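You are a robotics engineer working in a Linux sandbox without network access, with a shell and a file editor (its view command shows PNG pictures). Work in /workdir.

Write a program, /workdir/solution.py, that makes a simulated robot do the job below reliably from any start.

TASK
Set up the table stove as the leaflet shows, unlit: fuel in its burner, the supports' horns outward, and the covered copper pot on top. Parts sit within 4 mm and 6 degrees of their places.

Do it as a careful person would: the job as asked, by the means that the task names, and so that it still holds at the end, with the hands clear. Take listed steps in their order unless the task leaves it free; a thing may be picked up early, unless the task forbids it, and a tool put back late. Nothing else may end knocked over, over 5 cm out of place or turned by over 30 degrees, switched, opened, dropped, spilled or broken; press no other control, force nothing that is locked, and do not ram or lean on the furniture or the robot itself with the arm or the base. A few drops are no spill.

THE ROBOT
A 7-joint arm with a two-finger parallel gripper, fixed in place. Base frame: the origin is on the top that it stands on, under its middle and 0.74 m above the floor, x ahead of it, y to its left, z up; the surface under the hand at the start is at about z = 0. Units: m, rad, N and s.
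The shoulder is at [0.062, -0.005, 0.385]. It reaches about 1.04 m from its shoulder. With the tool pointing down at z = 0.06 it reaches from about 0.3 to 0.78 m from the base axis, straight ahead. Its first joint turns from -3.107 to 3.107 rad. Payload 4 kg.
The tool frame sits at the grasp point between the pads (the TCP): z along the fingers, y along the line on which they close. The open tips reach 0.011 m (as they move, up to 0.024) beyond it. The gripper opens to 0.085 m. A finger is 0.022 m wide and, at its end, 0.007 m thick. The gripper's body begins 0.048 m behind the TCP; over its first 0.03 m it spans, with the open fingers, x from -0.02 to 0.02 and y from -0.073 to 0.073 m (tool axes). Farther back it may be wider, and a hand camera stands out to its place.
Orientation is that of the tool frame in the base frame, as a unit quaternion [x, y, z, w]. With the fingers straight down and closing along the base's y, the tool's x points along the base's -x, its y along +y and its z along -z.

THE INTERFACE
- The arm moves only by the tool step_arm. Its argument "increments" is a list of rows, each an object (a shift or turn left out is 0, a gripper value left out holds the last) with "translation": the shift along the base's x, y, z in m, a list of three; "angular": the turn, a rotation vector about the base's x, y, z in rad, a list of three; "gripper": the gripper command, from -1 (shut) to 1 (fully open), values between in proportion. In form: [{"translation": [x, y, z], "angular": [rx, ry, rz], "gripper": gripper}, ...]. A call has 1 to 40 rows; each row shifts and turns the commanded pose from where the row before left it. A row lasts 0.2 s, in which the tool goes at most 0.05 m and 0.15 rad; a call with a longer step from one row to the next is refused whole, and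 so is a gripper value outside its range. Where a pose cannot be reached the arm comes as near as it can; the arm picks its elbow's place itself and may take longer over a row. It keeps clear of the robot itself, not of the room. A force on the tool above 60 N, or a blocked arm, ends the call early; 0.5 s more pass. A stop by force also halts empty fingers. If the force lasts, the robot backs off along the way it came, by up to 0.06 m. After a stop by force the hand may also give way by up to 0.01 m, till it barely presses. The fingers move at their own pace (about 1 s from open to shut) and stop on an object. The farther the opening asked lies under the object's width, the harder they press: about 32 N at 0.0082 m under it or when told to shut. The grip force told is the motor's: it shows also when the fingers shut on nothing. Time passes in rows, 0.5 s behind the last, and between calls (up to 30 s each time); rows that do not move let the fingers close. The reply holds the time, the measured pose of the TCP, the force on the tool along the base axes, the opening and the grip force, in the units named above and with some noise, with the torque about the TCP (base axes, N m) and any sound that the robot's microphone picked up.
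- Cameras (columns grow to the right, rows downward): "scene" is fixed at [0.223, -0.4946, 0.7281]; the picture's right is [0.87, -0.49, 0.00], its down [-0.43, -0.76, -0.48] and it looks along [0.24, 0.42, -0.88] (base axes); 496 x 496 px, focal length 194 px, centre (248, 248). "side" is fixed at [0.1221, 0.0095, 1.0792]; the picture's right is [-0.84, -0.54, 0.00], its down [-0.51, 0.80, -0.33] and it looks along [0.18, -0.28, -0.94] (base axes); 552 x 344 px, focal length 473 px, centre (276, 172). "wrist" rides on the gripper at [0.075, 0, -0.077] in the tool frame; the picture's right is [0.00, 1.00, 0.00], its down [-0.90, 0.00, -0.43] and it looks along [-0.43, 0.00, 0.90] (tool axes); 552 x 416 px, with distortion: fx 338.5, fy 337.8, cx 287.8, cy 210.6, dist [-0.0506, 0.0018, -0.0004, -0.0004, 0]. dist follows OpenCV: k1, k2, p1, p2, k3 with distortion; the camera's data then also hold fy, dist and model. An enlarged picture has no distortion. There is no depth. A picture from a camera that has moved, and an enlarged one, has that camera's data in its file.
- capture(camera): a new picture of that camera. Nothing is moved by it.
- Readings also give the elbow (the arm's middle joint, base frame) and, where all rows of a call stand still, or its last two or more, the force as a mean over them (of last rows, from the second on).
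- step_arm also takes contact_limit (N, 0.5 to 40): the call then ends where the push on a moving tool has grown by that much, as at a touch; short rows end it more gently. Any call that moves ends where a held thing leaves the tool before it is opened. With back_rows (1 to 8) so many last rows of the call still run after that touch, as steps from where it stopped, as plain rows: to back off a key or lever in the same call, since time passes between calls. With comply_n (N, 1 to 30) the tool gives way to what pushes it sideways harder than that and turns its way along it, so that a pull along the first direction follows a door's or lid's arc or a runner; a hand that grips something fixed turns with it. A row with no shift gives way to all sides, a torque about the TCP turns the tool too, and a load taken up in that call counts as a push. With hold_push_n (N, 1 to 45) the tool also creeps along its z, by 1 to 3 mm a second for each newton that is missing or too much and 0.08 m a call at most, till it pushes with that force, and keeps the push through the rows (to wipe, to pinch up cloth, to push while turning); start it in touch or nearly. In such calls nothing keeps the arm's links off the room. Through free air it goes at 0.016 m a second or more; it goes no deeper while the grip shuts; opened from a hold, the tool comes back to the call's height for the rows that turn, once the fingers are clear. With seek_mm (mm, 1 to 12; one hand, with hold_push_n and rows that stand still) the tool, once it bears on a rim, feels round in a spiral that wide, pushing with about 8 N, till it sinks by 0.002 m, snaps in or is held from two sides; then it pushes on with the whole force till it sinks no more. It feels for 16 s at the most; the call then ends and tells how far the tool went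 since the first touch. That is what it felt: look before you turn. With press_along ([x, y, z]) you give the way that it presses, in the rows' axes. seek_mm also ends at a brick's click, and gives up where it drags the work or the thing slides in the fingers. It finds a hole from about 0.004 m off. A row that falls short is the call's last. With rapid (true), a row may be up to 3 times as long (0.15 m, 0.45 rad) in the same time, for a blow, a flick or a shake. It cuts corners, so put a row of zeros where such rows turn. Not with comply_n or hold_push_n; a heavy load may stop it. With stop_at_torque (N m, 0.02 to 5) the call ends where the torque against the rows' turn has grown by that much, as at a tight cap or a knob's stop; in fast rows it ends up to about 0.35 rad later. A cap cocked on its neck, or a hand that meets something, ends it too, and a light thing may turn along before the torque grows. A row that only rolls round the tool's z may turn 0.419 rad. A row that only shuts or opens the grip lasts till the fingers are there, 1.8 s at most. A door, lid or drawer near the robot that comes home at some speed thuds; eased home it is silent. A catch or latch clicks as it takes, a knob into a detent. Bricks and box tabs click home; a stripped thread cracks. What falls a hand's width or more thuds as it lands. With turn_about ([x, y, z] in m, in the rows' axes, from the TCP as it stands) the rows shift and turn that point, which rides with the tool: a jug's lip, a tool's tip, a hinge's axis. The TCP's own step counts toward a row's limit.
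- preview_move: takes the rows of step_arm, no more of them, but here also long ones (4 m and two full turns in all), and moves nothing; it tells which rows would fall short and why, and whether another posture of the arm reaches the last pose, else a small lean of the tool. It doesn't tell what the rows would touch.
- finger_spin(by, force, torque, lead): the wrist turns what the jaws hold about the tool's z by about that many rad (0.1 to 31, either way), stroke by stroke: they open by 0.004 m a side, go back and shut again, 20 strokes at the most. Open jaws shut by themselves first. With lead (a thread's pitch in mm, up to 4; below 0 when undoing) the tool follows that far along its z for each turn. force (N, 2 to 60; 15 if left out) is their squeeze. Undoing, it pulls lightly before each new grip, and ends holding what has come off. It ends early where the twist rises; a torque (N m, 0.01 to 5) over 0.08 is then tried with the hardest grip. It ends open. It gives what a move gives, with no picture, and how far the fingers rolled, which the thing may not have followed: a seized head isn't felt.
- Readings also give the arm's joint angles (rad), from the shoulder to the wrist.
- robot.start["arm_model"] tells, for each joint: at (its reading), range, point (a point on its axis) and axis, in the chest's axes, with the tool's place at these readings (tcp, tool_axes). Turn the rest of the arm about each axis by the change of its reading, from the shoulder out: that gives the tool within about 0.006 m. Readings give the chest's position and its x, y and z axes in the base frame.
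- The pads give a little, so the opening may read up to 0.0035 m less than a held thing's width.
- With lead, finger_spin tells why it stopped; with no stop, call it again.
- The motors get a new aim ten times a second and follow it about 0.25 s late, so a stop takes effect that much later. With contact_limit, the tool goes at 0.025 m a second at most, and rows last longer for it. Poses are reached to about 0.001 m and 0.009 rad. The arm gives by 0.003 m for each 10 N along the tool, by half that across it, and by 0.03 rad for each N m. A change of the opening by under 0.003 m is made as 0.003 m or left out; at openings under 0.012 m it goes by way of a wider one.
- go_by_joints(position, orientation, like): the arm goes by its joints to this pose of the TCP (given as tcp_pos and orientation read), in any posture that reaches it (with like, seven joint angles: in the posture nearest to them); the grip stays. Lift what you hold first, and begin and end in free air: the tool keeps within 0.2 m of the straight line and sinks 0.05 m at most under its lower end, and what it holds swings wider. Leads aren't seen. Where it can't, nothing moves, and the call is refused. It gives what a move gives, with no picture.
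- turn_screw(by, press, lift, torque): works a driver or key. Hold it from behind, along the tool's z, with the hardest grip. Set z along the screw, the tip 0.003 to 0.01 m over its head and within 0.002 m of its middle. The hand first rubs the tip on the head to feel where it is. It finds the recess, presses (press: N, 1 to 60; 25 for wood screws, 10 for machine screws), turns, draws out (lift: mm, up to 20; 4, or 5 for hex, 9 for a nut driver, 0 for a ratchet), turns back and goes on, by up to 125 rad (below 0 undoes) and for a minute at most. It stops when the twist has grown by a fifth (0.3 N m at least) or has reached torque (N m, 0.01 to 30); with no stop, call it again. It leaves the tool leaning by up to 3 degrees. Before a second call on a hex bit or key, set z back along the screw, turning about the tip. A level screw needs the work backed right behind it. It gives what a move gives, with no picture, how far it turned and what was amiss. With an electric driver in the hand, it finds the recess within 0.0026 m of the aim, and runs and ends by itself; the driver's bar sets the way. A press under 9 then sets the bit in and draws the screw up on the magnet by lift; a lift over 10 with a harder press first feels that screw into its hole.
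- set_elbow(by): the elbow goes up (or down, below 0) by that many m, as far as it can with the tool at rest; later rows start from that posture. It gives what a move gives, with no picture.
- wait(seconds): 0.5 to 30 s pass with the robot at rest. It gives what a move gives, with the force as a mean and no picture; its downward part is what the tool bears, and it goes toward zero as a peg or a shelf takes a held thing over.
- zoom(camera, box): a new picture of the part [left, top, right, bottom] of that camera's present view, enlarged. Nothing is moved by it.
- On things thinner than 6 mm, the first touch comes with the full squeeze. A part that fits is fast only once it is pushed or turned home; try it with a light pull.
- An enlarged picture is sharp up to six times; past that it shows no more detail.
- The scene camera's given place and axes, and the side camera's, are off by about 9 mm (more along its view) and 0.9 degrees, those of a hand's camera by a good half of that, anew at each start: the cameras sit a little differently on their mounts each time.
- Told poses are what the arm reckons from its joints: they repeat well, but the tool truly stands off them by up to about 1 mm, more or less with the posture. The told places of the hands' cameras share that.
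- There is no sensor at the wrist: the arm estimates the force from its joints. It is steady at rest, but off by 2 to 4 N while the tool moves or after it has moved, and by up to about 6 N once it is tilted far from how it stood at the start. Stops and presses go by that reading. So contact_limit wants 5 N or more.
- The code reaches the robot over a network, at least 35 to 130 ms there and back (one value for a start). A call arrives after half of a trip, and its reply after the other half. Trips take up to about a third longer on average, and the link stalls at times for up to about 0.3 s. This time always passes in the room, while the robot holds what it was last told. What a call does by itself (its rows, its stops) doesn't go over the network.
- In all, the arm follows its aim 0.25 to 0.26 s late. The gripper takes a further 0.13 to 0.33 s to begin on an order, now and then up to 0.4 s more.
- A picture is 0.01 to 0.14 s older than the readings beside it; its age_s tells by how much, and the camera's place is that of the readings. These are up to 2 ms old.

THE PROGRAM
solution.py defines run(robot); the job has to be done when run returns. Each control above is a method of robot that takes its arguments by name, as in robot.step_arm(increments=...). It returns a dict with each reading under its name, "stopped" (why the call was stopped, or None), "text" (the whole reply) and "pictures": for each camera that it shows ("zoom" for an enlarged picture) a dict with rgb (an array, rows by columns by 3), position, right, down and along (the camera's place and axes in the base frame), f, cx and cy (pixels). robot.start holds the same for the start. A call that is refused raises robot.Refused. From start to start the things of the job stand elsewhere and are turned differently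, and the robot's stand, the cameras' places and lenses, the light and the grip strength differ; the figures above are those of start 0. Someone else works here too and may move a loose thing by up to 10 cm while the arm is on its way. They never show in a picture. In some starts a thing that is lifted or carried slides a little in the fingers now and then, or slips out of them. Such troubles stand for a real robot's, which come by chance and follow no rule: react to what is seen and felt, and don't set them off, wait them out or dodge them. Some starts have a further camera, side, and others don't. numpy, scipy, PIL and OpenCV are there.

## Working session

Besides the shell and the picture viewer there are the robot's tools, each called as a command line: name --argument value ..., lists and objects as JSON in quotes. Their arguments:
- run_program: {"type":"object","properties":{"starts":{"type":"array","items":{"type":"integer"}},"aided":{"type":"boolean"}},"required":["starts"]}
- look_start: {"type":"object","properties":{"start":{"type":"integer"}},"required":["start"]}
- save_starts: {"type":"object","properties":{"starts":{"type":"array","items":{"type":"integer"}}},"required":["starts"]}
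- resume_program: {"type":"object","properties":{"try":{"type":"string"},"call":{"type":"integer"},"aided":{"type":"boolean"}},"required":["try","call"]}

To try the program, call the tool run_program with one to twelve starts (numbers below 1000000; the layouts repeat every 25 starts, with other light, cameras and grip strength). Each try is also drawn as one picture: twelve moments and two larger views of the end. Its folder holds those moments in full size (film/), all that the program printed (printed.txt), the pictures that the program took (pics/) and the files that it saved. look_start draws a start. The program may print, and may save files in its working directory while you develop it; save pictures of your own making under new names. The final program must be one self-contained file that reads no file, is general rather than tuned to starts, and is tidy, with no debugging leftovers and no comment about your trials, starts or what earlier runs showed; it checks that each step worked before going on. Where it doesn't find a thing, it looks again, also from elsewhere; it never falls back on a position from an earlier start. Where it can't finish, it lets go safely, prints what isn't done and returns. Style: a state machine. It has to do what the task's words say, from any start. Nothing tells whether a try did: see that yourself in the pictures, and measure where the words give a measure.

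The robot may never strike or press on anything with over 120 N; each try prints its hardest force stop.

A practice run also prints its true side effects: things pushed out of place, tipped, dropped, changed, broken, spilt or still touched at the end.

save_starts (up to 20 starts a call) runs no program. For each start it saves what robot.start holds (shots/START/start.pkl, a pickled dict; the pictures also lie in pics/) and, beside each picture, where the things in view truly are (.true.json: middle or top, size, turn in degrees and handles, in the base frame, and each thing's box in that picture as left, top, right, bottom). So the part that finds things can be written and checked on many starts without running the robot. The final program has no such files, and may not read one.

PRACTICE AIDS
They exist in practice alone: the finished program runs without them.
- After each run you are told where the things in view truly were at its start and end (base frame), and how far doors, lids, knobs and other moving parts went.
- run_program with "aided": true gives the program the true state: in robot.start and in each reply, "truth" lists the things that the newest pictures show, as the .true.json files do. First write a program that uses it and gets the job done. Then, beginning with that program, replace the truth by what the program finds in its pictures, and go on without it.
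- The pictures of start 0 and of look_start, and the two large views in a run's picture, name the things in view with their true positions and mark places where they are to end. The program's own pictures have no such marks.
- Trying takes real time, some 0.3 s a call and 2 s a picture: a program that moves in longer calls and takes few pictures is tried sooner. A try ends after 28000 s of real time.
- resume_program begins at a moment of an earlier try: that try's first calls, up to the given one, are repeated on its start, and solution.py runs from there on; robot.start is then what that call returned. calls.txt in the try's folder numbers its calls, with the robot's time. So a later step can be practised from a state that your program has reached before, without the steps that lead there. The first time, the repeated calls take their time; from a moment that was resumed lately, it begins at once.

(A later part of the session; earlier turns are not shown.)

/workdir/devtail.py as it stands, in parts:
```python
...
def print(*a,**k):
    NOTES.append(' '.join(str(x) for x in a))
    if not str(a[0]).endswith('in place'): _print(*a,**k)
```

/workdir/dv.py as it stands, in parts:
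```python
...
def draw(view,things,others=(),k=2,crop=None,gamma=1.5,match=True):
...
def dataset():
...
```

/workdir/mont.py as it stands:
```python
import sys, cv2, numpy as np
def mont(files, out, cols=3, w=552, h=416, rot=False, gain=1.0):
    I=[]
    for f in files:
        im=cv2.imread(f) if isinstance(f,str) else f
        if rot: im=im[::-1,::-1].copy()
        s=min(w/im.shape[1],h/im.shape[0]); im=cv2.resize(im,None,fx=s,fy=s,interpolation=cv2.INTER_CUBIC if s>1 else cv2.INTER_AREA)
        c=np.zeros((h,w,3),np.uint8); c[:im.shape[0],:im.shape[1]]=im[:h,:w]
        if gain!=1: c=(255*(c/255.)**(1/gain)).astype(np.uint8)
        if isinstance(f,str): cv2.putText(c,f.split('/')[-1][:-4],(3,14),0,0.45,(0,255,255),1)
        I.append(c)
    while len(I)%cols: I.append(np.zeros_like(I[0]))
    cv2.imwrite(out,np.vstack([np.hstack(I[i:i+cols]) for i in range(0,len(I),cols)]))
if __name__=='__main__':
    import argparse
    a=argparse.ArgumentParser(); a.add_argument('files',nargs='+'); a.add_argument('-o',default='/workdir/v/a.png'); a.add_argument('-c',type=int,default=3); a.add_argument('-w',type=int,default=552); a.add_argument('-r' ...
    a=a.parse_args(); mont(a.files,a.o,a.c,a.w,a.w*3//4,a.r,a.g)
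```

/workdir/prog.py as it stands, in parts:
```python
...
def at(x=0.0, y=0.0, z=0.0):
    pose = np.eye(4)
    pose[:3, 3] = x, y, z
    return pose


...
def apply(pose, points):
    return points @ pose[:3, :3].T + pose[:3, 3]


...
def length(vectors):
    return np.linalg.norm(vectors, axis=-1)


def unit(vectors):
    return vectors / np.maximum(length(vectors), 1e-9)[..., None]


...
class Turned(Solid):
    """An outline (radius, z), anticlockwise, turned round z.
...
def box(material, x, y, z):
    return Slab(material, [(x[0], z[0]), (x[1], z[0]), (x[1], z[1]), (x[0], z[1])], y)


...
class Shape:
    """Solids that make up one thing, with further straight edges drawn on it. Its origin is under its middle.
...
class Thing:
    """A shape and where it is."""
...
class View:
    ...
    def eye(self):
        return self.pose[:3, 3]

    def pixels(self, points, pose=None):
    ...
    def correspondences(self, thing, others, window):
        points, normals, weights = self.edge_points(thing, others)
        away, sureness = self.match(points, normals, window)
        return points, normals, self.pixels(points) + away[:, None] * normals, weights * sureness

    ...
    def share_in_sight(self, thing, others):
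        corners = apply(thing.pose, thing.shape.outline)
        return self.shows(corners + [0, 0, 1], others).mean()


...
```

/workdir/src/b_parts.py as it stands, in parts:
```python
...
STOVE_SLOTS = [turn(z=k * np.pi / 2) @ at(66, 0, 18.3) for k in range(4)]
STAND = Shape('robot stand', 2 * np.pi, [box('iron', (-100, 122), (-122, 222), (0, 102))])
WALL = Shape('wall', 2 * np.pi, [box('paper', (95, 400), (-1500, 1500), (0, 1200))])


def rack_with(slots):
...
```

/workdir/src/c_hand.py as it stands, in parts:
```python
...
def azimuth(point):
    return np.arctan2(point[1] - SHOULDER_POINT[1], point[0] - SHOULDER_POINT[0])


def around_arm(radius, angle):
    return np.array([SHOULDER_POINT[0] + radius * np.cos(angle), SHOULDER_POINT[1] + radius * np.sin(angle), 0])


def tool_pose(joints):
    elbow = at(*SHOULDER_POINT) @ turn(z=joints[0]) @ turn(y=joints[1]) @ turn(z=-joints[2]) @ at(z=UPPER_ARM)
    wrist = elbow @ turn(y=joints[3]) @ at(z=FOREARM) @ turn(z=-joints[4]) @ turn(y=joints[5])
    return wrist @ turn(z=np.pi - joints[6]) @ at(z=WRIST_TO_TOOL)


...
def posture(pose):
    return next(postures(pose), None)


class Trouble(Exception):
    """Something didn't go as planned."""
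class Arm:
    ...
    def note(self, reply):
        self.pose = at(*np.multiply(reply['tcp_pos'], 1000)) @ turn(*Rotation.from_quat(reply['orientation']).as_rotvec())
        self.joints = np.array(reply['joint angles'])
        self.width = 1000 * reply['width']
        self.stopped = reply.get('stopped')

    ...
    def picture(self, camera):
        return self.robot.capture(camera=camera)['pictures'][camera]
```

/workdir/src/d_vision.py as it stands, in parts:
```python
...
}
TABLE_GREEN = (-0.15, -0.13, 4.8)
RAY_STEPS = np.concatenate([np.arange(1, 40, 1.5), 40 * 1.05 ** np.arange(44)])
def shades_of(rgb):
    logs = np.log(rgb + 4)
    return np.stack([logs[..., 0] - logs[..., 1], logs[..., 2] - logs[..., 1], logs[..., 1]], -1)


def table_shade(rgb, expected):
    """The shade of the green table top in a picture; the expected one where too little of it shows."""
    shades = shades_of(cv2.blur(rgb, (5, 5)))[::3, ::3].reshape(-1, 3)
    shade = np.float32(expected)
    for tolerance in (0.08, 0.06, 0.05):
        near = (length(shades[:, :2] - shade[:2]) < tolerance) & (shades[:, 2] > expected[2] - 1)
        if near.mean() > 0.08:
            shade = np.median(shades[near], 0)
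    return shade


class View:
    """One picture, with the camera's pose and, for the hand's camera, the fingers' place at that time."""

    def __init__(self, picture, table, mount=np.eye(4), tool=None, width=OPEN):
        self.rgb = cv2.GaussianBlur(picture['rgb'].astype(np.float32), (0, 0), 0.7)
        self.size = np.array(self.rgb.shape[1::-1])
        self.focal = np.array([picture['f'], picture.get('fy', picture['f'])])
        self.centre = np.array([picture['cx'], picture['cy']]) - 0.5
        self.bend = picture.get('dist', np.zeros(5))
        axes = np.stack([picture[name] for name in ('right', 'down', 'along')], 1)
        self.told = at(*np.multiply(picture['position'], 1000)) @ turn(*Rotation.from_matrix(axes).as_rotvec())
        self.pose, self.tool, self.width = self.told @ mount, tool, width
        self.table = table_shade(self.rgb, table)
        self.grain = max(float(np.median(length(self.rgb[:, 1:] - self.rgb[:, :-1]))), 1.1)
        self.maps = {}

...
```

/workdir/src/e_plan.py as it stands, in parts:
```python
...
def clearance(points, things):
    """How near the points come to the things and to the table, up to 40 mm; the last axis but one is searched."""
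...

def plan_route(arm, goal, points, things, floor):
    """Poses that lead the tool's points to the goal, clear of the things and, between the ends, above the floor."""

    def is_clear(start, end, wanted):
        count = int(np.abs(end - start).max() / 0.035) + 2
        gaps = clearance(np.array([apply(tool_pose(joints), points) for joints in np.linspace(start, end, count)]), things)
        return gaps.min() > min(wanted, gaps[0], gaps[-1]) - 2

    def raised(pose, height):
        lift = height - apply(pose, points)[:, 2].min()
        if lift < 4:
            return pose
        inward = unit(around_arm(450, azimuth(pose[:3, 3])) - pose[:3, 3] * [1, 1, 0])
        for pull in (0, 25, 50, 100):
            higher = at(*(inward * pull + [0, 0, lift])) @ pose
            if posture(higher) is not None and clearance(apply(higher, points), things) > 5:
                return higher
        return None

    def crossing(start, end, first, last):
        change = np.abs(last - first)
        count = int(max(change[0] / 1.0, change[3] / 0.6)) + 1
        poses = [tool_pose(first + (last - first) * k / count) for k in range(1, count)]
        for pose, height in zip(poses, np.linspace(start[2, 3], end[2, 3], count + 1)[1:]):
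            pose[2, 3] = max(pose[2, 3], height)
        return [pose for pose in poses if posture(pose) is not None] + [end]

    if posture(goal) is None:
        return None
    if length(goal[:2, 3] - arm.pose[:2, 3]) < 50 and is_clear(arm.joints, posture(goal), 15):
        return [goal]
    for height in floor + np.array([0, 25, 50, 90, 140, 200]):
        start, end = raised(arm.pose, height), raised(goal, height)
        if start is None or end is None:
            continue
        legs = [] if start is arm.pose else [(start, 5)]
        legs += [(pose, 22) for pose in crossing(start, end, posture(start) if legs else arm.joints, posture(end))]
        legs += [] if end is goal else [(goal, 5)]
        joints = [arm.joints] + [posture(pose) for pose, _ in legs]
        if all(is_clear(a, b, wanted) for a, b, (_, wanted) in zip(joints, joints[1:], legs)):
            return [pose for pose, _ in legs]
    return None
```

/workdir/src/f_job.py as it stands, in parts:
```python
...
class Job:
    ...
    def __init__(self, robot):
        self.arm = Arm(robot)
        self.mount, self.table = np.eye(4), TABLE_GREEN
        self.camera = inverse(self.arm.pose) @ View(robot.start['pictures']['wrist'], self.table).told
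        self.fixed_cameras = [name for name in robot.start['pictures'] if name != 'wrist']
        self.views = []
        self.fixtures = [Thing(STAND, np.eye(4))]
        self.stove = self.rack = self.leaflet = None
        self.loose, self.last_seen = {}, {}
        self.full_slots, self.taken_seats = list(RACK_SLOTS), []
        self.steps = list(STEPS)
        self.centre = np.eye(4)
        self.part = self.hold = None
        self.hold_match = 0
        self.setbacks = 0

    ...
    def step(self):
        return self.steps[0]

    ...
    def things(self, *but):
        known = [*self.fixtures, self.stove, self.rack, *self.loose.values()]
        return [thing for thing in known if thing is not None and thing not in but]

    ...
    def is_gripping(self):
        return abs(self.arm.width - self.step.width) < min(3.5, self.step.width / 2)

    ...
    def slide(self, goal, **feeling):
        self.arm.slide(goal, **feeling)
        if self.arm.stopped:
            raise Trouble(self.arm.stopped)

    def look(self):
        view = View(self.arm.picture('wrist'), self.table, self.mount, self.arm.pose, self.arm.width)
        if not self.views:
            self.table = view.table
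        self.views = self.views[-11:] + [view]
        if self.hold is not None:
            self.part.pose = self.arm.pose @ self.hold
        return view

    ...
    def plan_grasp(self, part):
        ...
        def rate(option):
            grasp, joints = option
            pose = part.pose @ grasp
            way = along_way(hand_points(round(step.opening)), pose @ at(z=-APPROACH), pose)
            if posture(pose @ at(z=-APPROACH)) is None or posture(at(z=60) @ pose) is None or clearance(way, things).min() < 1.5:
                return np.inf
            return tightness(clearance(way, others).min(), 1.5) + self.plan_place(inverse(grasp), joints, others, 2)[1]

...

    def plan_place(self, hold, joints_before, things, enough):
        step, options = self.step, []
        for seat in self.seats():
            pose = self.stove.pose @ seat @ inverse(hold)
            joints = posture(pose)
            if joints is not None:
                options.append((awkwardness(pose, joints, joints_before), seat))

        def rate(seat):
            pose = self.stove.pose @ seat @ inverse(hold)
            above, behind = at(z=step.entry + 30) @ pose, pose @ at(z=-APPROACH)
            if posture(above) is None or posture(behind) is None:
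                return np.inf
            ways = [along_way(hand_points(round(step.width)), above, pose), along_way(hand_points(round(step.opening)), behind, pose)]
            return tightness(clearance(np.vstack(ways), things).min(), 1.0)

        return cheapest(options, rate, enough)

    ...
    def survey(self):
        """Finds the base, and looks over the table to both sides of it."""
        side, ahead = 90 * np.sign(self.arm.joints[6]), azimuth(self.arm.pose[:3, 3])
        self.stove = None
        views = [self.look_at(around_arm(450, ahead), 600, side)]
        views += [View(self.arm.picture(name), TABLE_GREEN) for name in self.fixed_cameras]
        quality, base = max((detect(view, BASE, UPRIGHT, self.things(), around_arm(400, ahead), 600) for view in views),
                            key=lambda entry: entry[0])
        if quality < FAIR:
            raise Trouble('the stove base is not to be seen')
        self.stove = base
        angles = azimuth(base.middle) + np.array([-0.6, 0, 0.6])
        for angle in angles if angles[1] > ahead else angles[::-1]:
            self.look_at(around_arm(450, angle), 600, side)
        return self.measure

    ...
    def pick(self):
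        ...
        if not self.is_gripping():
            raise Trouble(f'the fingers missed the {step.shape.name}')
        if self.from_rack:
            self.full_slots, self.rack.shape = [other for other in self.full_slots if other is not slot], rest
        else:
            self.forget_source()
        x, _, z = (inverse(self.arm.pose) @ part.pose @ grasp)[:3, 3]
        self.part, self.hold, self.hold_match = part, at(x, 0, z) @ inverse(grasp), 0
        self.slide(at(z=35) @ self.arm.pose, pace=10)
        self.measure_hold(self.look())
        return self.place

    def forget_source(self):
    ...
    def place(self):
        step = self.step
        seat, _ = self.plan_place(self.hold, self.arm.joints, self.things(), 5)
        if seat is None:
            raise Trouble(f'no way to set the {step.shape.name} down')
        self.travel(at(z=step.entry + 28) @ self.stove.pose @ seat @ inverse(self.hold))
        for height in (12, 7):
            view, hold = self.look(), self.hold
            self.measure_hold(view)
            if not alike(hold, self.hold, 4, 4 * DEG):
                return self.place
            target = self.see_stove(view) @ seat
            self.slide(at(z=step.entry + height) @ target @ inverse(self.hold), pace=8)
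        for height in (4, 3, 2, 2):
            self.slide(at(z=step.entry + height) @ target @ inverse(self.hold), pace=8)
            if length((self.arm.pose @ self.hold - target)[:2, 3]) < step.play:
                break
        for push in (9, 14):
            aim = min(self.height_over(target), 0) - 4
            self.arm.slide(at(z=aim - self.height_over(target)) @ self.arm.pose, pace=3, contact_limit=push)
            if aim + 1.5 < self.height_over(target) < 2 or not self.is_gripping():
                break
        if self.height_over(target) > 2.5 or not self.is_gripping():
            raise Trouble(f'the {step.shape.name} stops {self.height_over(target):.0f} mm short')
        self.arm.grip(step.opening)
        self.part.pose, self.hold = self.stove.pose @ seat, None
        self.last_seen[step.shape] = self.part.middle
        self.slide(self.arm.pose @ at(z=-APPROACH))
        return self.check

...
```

View /workdir/v/a.png

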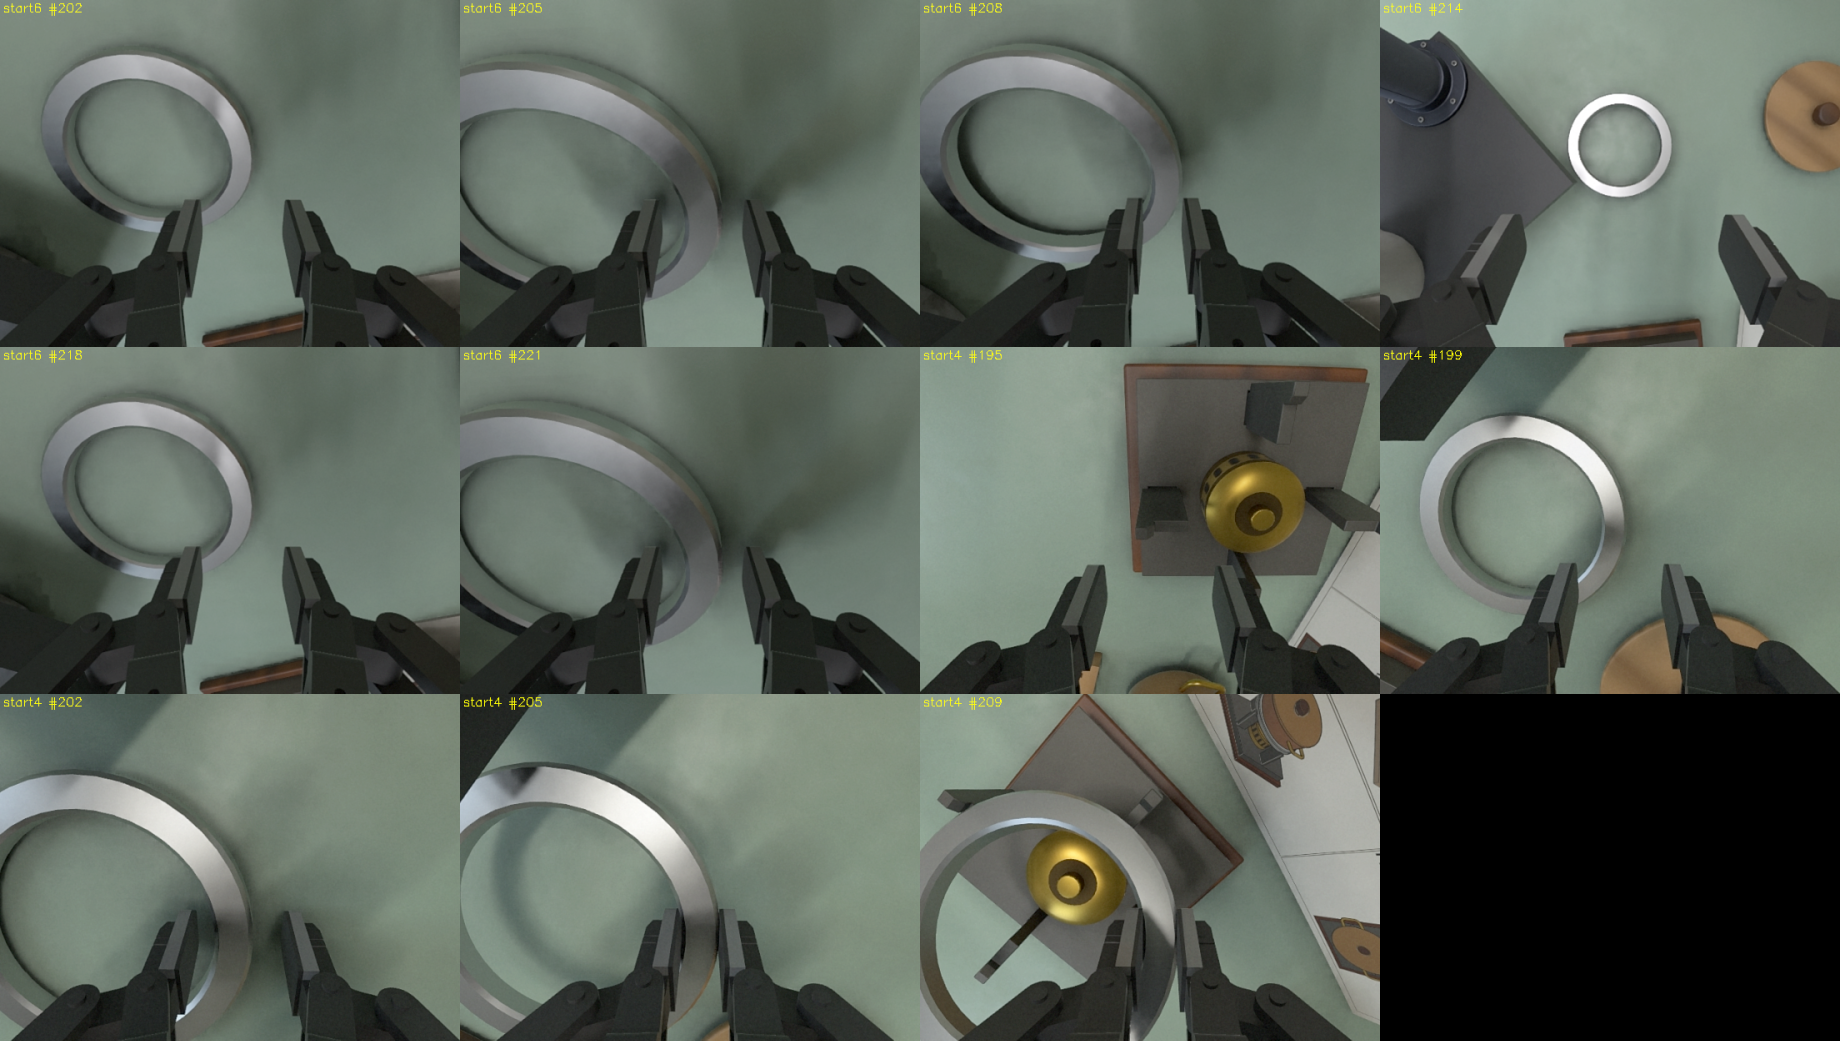

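```bash
cd /workdir && cat > t.py <<'E'
from dv import *
D=dataset(); I=[]
PL=Shape('p',2*np.pi,[box('iron',(-100,122),(-122,222),(72,102))])
for s,(V,T) in D.items():
    t=Thing(PL,np.eye(4))
    v=max(V,key=lambda v:v.share_in_sight(t,[]))
    im=draw(v,[t],k=1,gamma=1.9); cv2.putText(im,str(s),(3,14),0,.5,(0,255,255)); I.append(im)
mont(I[:12],'v/a.png',4,480,362)
E
python3 t.py && echo ok
```

```text
ok
```

View /workdir/v/a.png

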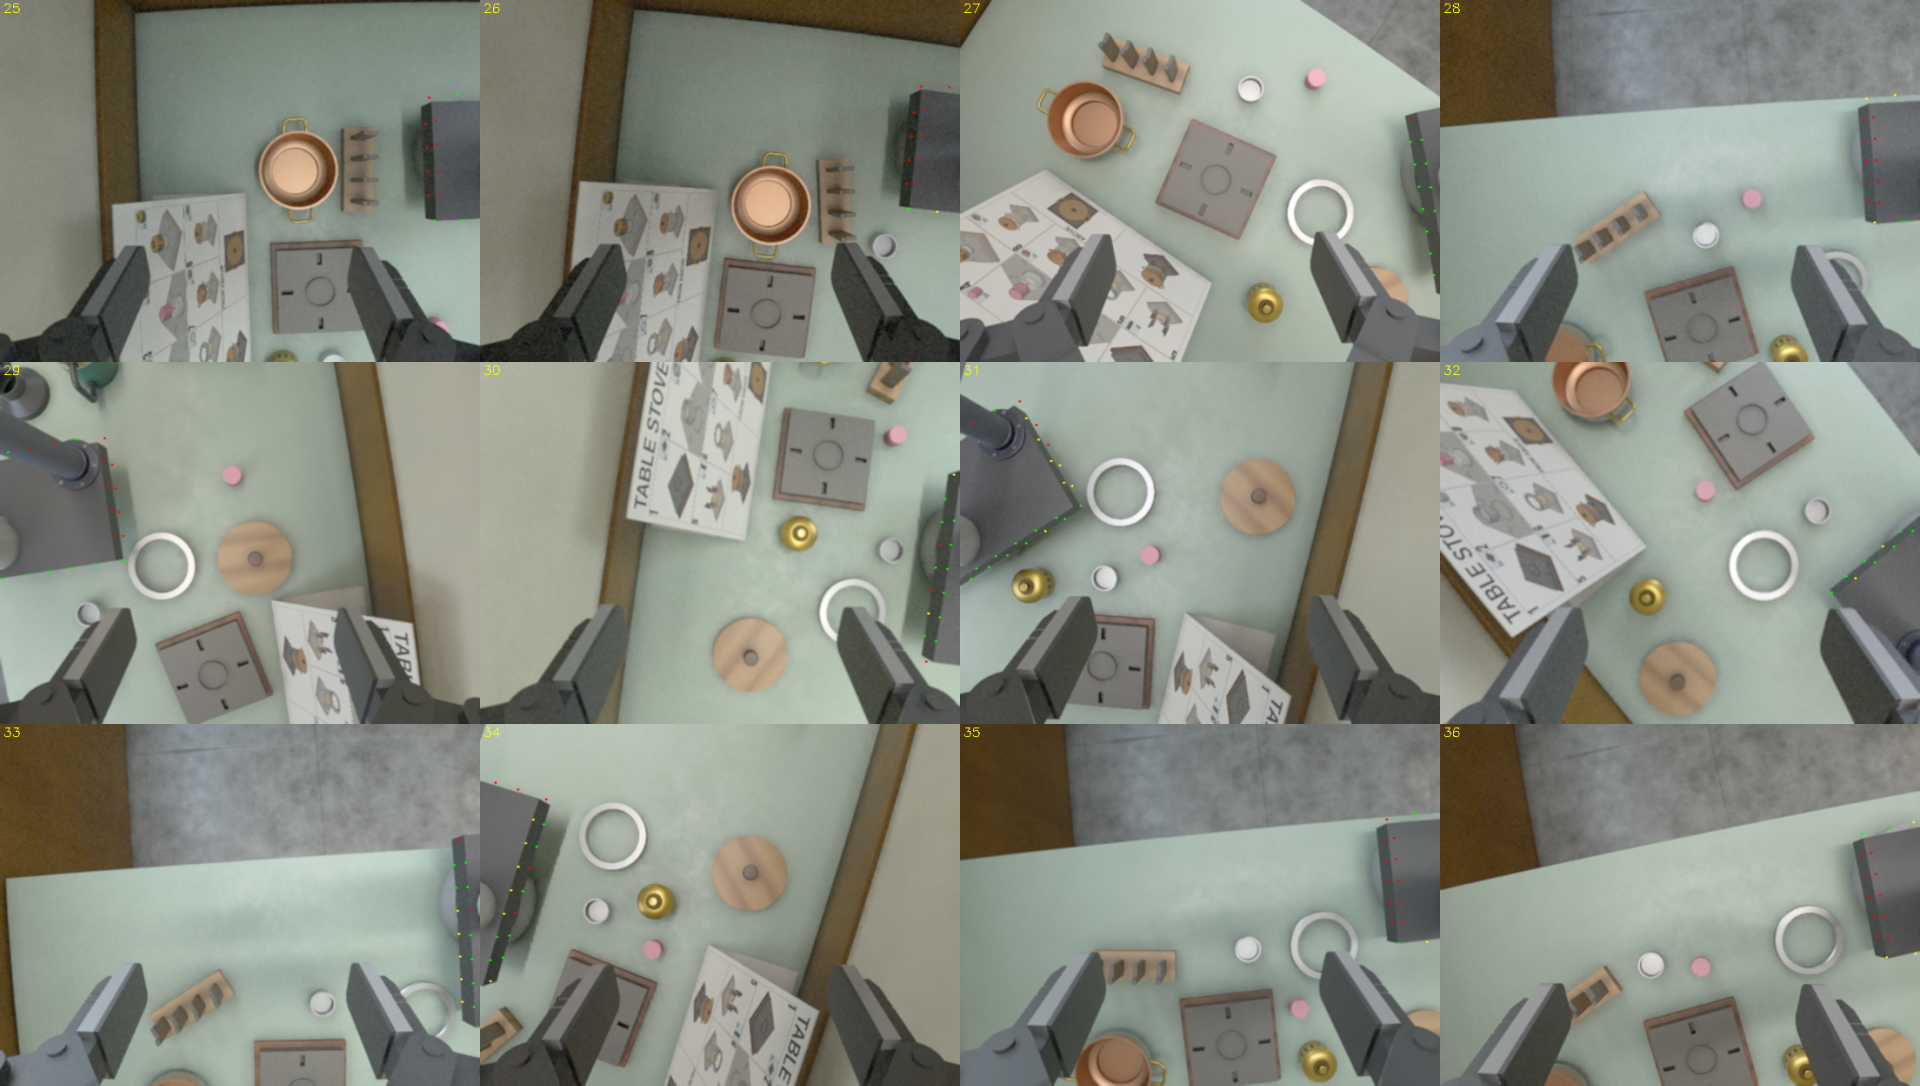

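```bash
cd /workdir && cat > t.py <<'E'
from dv import *
from scipy.optimize import least_squares
D=dataset()
def mk(p): return Shape('p',2*np.pi,[box('iron',p[0:2],p[2:4],p[4:6])])
p=np.array([-85,122,-143,218,72,102.])
VS=[v for s,(V,T) in D.items() for v in V if v.share_in_sight(Thing(mk(p),np.eye(4)),[])>0.15]
print(len(VS))
for w in (8,5,3,2.5):
    t=Thing(mk(p),np.eye(4)); F=[v.correspondences(t,[],w) for v in VS]
    lo=p[0::2].copy(); hi=p[1::2].copy()
    def res(q):
        return np.concatenate([((v.pixels((P-lo)/(hi-lo)*(q[1::2]-q[0::2])+q[0::2])-G)*N).sum(1)*np.sqrt(W) for v,(P,N,G,W) in zip(VS,F)])
    p=least_squares(res,p,loss='cauchy',f_scale=w/3).x; print(p)
t=Thing(mk(p),np.eye(4)); ped=Thing(Shape('q',0,[Turned('iron',[(0,0),(135,0),(135,20),(0,20)],(1,2))]),np.eye(4))
post=Thing(Shape('q',0,[Turned('iron',[(0,102),(45,102),(45,115),(28,115),(28,600),(0,600)],(1,2,3))]),at(-30,175))
I=[]
for s in (29,31,33,34,30,27):
    v=max(D[s][0],key=lambda v:v.share_in_sight(t,[])); I.append(draw(v,[t,ped,post],k=1,gamma=2.2))
mont(I,'v/a.png',3,552,416)
E
python3 t.py && echo ok
```

```text
47
[ -87.59  120.49 -141.39  216.05   67.69  100.4 ]
[ -88.21  120.49 -141.96  215.48   67.4   101.08]
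[ -88.66  120.81 -143.11  215.36   68.04  101.78]
[ -88.97  120.9  -144.02  215.37   68.28  101.91]
ok
```

View /workdir/v/a.png

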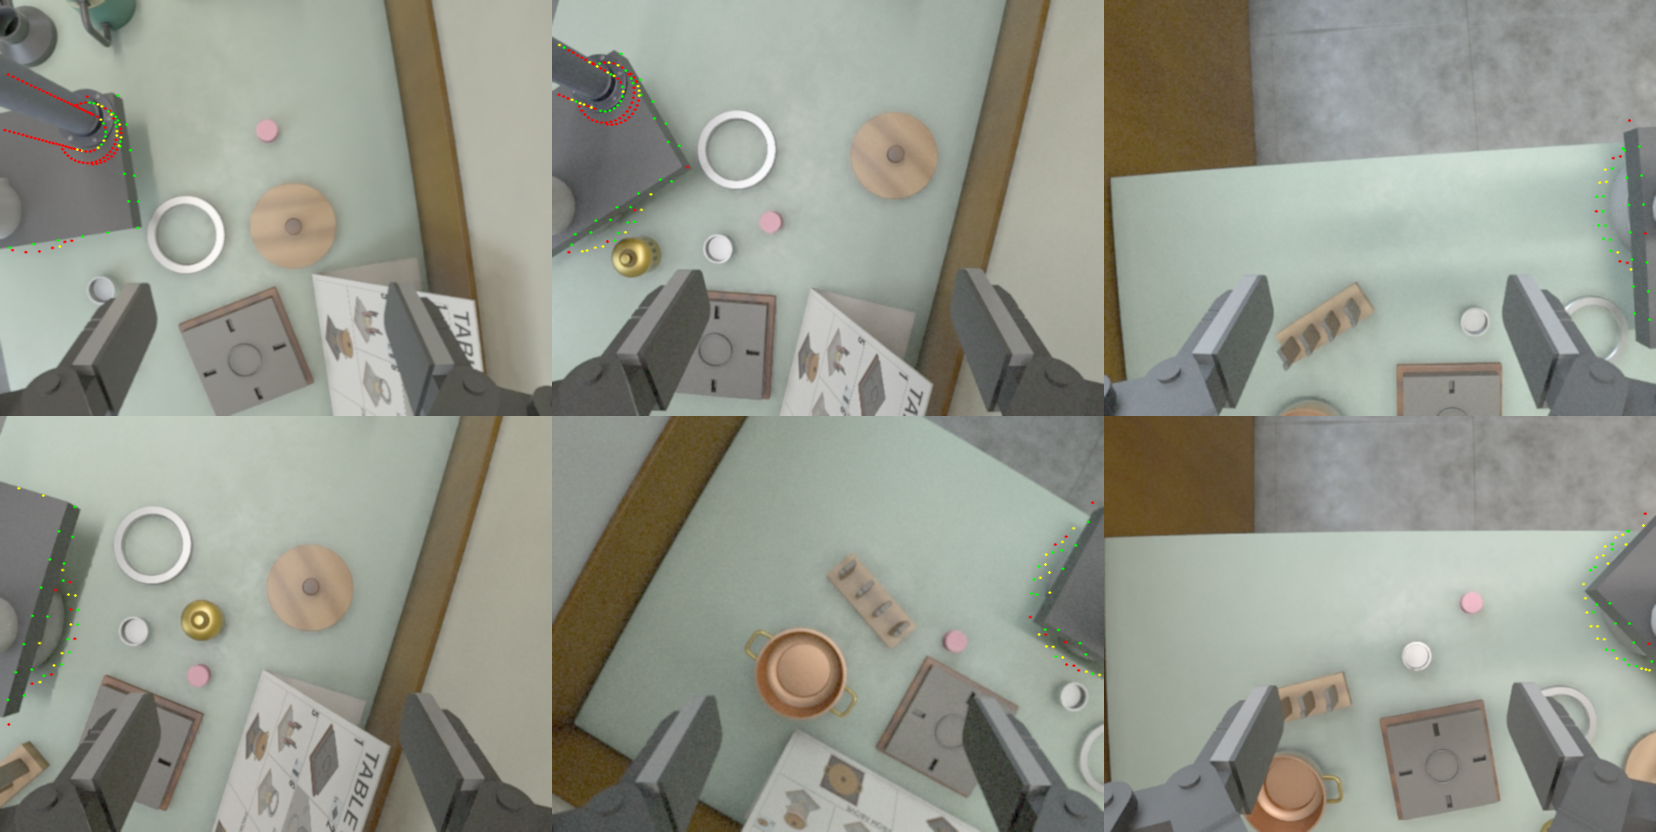

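```bash
cd /workdir && python3 - <<'E'
import re
def sub(f,a,b):
    s=open(f).read(); assert s.count(a)==1,(f,a,s.count(a)); open(f,'w').write(s.replace(a,b))
sub('src/b_parts.py',"""STAND = Shape('robot stand', 2 * np.pi, [box('iron', (-100, 122), (-122, 222), (0, 102))])
""","""STAND = Shape('robot stand', 2 * np.pi, [
    box('iron', (-90, 122), (-150, 216), (67, 102)), Turned('iron', [(0, 0), (122, 0), (122, 67), (0, 67)])])
POST = Shape('post', 0, [Turned('iron', [(0, 0), (45, 0), (45, 600), (0, 600)])])
""")
sub('src/f_job.py',"self.fixtures = [Thing(STAND, np.eye(4))]","self.fixtures = [Thing(STAND, np.eye(4)), Thing(POST, at(-48, 172))]")
s=open('src/d_vision.py').read()
a=s.index('def table_shade'); b=s.index('class View')
s=s[:a]+'''def table_shade(rgb, known):
    """The shade of the table top: the picture's commonest green like the known one, or under any colour cast."""
    expected, leeway = (np.float32(TABLE_GREEN), 0.12) if known is None else (known, 0.03)
    shades = shades_of(cv2.blur(rgb, (5, 5)))[::5, ::5].reshape(-1, 3)
    casts = np.array(list(itertools.product(np.linspace(-2, 2, 13), np.linspace(-2, 2, 7))))
    tints = expected[:2] + casts @ [(leeway, -leeway), (0.025, 0.025)]
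    near = (length(shades[:, :2] - tints[:, None]) < 0.05) & (shades[:, 2] > expected[2] - 1)
    best = near[np.argmax(near.sum(1) * np.exp(-0.5 * length(casts) ** 2))]
    return np.median(shades[best], 0) if best.mean() > 0.08 else expected


'''+s[b:]
s=s.replace("TABLE_GREEN = (-0.15, -0.13, 4.8)","TABLE_GREEN = (-0.13, -0.15, 4.8)")
s=s.replace("def __init__(self, picture, table, mount","def __init__(self, picture, table=None, mount")
open('src/d_vision.py','w').write(s)
sub('src/f_job.py',"self.mount, self.table = np.eye(4), TABLE_GREEN","self.mount, self.table = np.eye(4), None")
sub('src/f_job.py',"View(robot.start['pictures']['wrist'], self.table).told","View(robot.start['pictures']['wrist']).told")
sub('src/f_job.py',"View(self.arm.picture(name), TABLE_GREEN)","View(self.arm.picture(name))")
sub('src/f_job.py',"""        if not self.views:
            self.table = view.table
""","""        if self.table is None:
            self.table = view.table
""")
s=open('src/e_plan.py').read()
a=s.index('def plan_route')
s=s[:a]+'''def plan_route(arm, goal, points, things, floor):
    """Poses that lead the tool's points to the goal, clear of the things and, between the ends, above the floor."""

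    def gaps_along(poses):
        joints = [arm.joints if pose is arm.pose else posture(pose) for pose in poses]
        if any(angles is None for angles in joints):
            return np.array([40, -np.inf, 40])
        way = np.vstack([np.linspace(a, b, int(np.abs(b - a).max() / 0.035) + 2) for a, b in zip(joints, joints[1:])])
        return clearance(np.array([apply(tool_pose(angles), points) for angles in way]), things)

    def is_clear(poses, wanted):
        gaps = gaps_along(poses)
        return gaps.min() > min(wanted, gaps[0], gaps[-1]) - 2

    def toward_free_ring(pose, pull, radius):
        return at(*pull * unit(around_arm(radius, azimuth(pose[:3, 3])) - pose[:3, 3] * [1, 1, 0])) @ pose

    def climb(pose, height):
        """From a pose up to the height: straight, aslant, or first out from under what overhangs it."""
        lift = height - apply(pose, points)[:, 2].min()
        if lift < 4:
            return [pose]
        aside = [toward_free_ring(pose, pull, 450) for pull in (0, 25, 50, 100)]
        ways = [[pose, at(z=lift) @ low] for low in aside] + [[pose, low, at(z=lift) @ low] for low in aside[1:]]
        ways = [(way, gaps_along(way)) for way in ways if posture(way[-1]) is not None]
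        return next((way for wanted in (22, 8) for way, gaps in ways
                     if gaps[-1] > wanted and gaps.min() > min(wanted / 2, gaps[0]) - 2), None)

    def crossing(start, end, pull):
        first, last = arm.joints if start is arm.pose else posture(start), posture(end)
        change = np.abs(last - first)
        count = int(max(change[0] / 1.0, change[3] / 0.6, pull > 0)) + 1
        poses = [toward_free_ring(tool_pose(first + (last - first) * k / count), pull, 300) for k in range(1, count)]
        for pose, height in zip(poses, np.linspace(start[2, 3], end[2, 3], count + 1)[1:]):
            pose[2, 3] = max(pose[2, 3], height)
        return [start, *(pose for pose in poses if posture(pose) is not None), end]

    if posture(goal) is None:
        return None
    if length(goal[:2, 3] - arm.pose[:2, 3]) < 50 and is_clear([arm.pose, goal], 15):
        return [goal]
    for height in floor + np.array([0, 25, 50, 90, 140, 200]):
        up, down = climb(arm.pose, height), climb(goal, height)
        for pull in (0, 90) if up and down else ():
            across = crossing(up[-1], down[-1], pull)
            if is_clear(across, 22):
                return up[1:] + across[1:-1] + down[::-1]
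    return None
'''
open('src/e_plan.py','w').write(s)
sub('src/c_hand.py',"""        self.width = 1000 * reply['width']
""","""        self.width, self.squeeze = 1000 * reply['width'], reply['gripper_force']
""")
sub('src/f_job.py',"return abs(self.arm.width - self.step.width) < min(3.5, self.step.width / 2)","return self.arm.squeeze > 5 and abs(self.arm.width - self.step.width) < min(3.5, self.step.width / 2)")
sub('src/f_job.py',"def plan_place(self, hold, joints_before, things, enough):","def plan_place(self, hold, joints_before, things, enough, least):")
sub('src/f_job.py',"clearance(np.vstack(ways), things).min(), 1.0)","clearance(np.vstack(ways), things).min(), least)")
sub('src/f_job.py',"joints, others, 2)[1]","joints, others, 2, 1)[1]")
sub('src/f_job.py',"self.things(), 5)\n","self.things(), 5, -1)\n")
sub('src/f_job.py',"""        self.slide(at(z=35) @ self.arm.pose, pace=10)
""","""        self.slide(at(z=35) @ self.arm.pose, pace=10)
        if not self.is_gripping():
            raise Trouble(f'the {step.shape.name} has slipped')
""")
E
./build.sh dev; cat > t.py <<'E'
from dv import *
import glob
for r in sorted(glob.glob('runs/013*')):
    L=pickle.load(open(r+'/log.pkl','rb')); P=[e[2]['pictures'] for e in L if e[0]=='capture']
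    t=time.time(); v0=View(P[0]['wrist']); t=time.time()-t
    T=np.array([View(p['wrist'],v0.table).table for p in P[:60:2] if 'wrist' in p])
    print(r,v0.table,T.min(0),T.max(0),[View(list(p.values())[0]).table for p in P[1:3] if 'wrist' not in p],round(t,3))
for s in range(25):
    st=pickle.load(open(f'shots/{s}/start.pkl','rb'))
    print(s,*[View(p).table for k,p in st['pictures'].items()],end=' | ')
E
python3 t.py
```

```text
runs/013_start11 [-0.04 -0.22  4.91] [-0.05 -0.22  4.79] [-0.04 -0.2   5.01] [array([-0.14, -0.19,  4.7 ], dtype=float32), array([-0.14, -0.17,  4.93], dtype=float32)] 0.074
runs/013_start14 [-0.13 -0.14  4.96] [-0.15 -0.16  4.64] [-0.13 -0.13  4.96] [array([-0.1 , -0.17,  4.77], dtype=float32), array([-0.08, -0.16,  4.88], dtype=float32)] 0.034
runs/013_start22 [-0.14 -0.15  4.75] [-0.15 -0.17  4.37] [-0.13 -0.14  4.86] [array([-0.14, -0.09,  4.94], dtype=float32), array([-0.12, -0.16,  4.87], dtype=float32)] 0.038
runs/013_start4 [-0.14 -0.16  4.77] [-0.17 -0.16  4.61] [-0.14 -0.12  4.96] [array([-0.05, -0.15,  4.96], dtype=float32), array([-0.14, -0.16,  4.87], dtype=float32)] 0.037
runs/013_start5 [-0.11 -0.15  4.83] [-0.14 -0.16  4.47] [-0.11 -0.11  4.84] [array([-0.13, -0.15,  4.7 ], dtype=float32), array([-0.13, -0.13,  4.81], dtype=float32)] 0.035
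runs/013_start6 [-0.15 -0.11  4.67] [-0.17 -0.12  4.49] [-0.15 -0.09  4.9 ] [array([-0.02, -0.18,  4.49], dtype=float32), array([-0.12, -0.14,  4.75], dtype=float32)] 0.036
0 [-0.13 -0.14  4.69] [-0.14 -0.11  5.12] [-0.12 -0.15  4.92] | 1 [-0.12 -0.16  4.67] [-0.17 -0.1   5.18] [-0.17 -0.12  5.01] | 2 [-0.16 -0.14  4.82] [-0.17 -0.13  4.86] [-0.18 -0.12  4.78] | 3 [-0.04 -0.16  4.73] [-0.15 -0.15  4.74] [-0.12 -0.17  4.94] | 4 [-0.05 -0.15  4.96] [-0.15 -0.15  4.84] [-0.14 -0.16  4.86] | 5 [-0.13 -0.15  4.7 ] [-0.12 -0.16  4.72] [-0.13 -0.13  4.8 ] | 6 [-0.02 -0.18  4.5 ] [-0.15 -0.12  4.48] [-0.12 -0.14  4.73] | 7 [-0.1  -0.12  4.99] [-0.13 -0.12  4.86] [-0.16 -0.1   4.92] | 8 [-0.13 -0.15  4.8 ] [-0.12 -0.16  4.91] [-0.14 -0.15  4.89] | 9 [-0.13 -0.14  4.72] [-0.15 -0.15  4.75] [-0.15 -0.12  4.71] | 10 [-0.12 -0.15  4.67] [-0.12 -0.15  4.45] [-0.18 -0.09  4.8 ] | 11 [-0.14 -0.19  4.7 ] [-0.05 -0.22  4.82] [-0.14 -0.16  4.93] | 12 [-0.14 -0.16  4.8 ] [-0.14 -0.15  4.83] [-0.14 -0.14  4.83] | 13 [-0.13 -0.17  4.77] [-0.15 -0.15  4.82] [-0.13 -0.16  4.84] | 14 [-0.09 -0.17  4.76] [-0.15 -0.13  4.98] [-0.08 -0.16  4.86] | 15 [-0.13 -0.14  5.07] [-0.15 -0.15  4.9 ] [-0.14 -0.14  5.03] | 16 [-0.14 -0.15  4.89] [-0.14 -0.17  4.87] [-0.12 -0.13  4.66] | 17 [-0.11 -0.19  4.88] [-0.12 -0.18  4.86] [-0.08 -0.2   4.93] | 18 [-0.   -0.19  4.67] [-0.13 -0.16  4.83] [-0.12 -0.2   4.75] | 19 [-0.17 -0.12  4.74] [-0.17 -0.13  4.79] [-0.11 -0.2   4.73] | 20 [-0.13 -0.17  4.83] [-0.14 -0.15  4.74] [-0.11 -0.19  4.74] | 21 [-0.09 -0.18  4.75] [-0.09 -0.16  4.78] [-0.14 -0.15  4.79] | 22 [-0.14 -0.09  4.95] [-0.14 -0.15  4.78] [-0.11 -0.19  4.83] | 23 [-0.01 -0.2   4.61] [-0.13 -0.16  4.85] [-0.14 -0.15  4.79] | 24 [-0.04 -0.16  4.66] [-0.12 -0.13  4.82] [-0.14 -0.13  4.69] | 
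```

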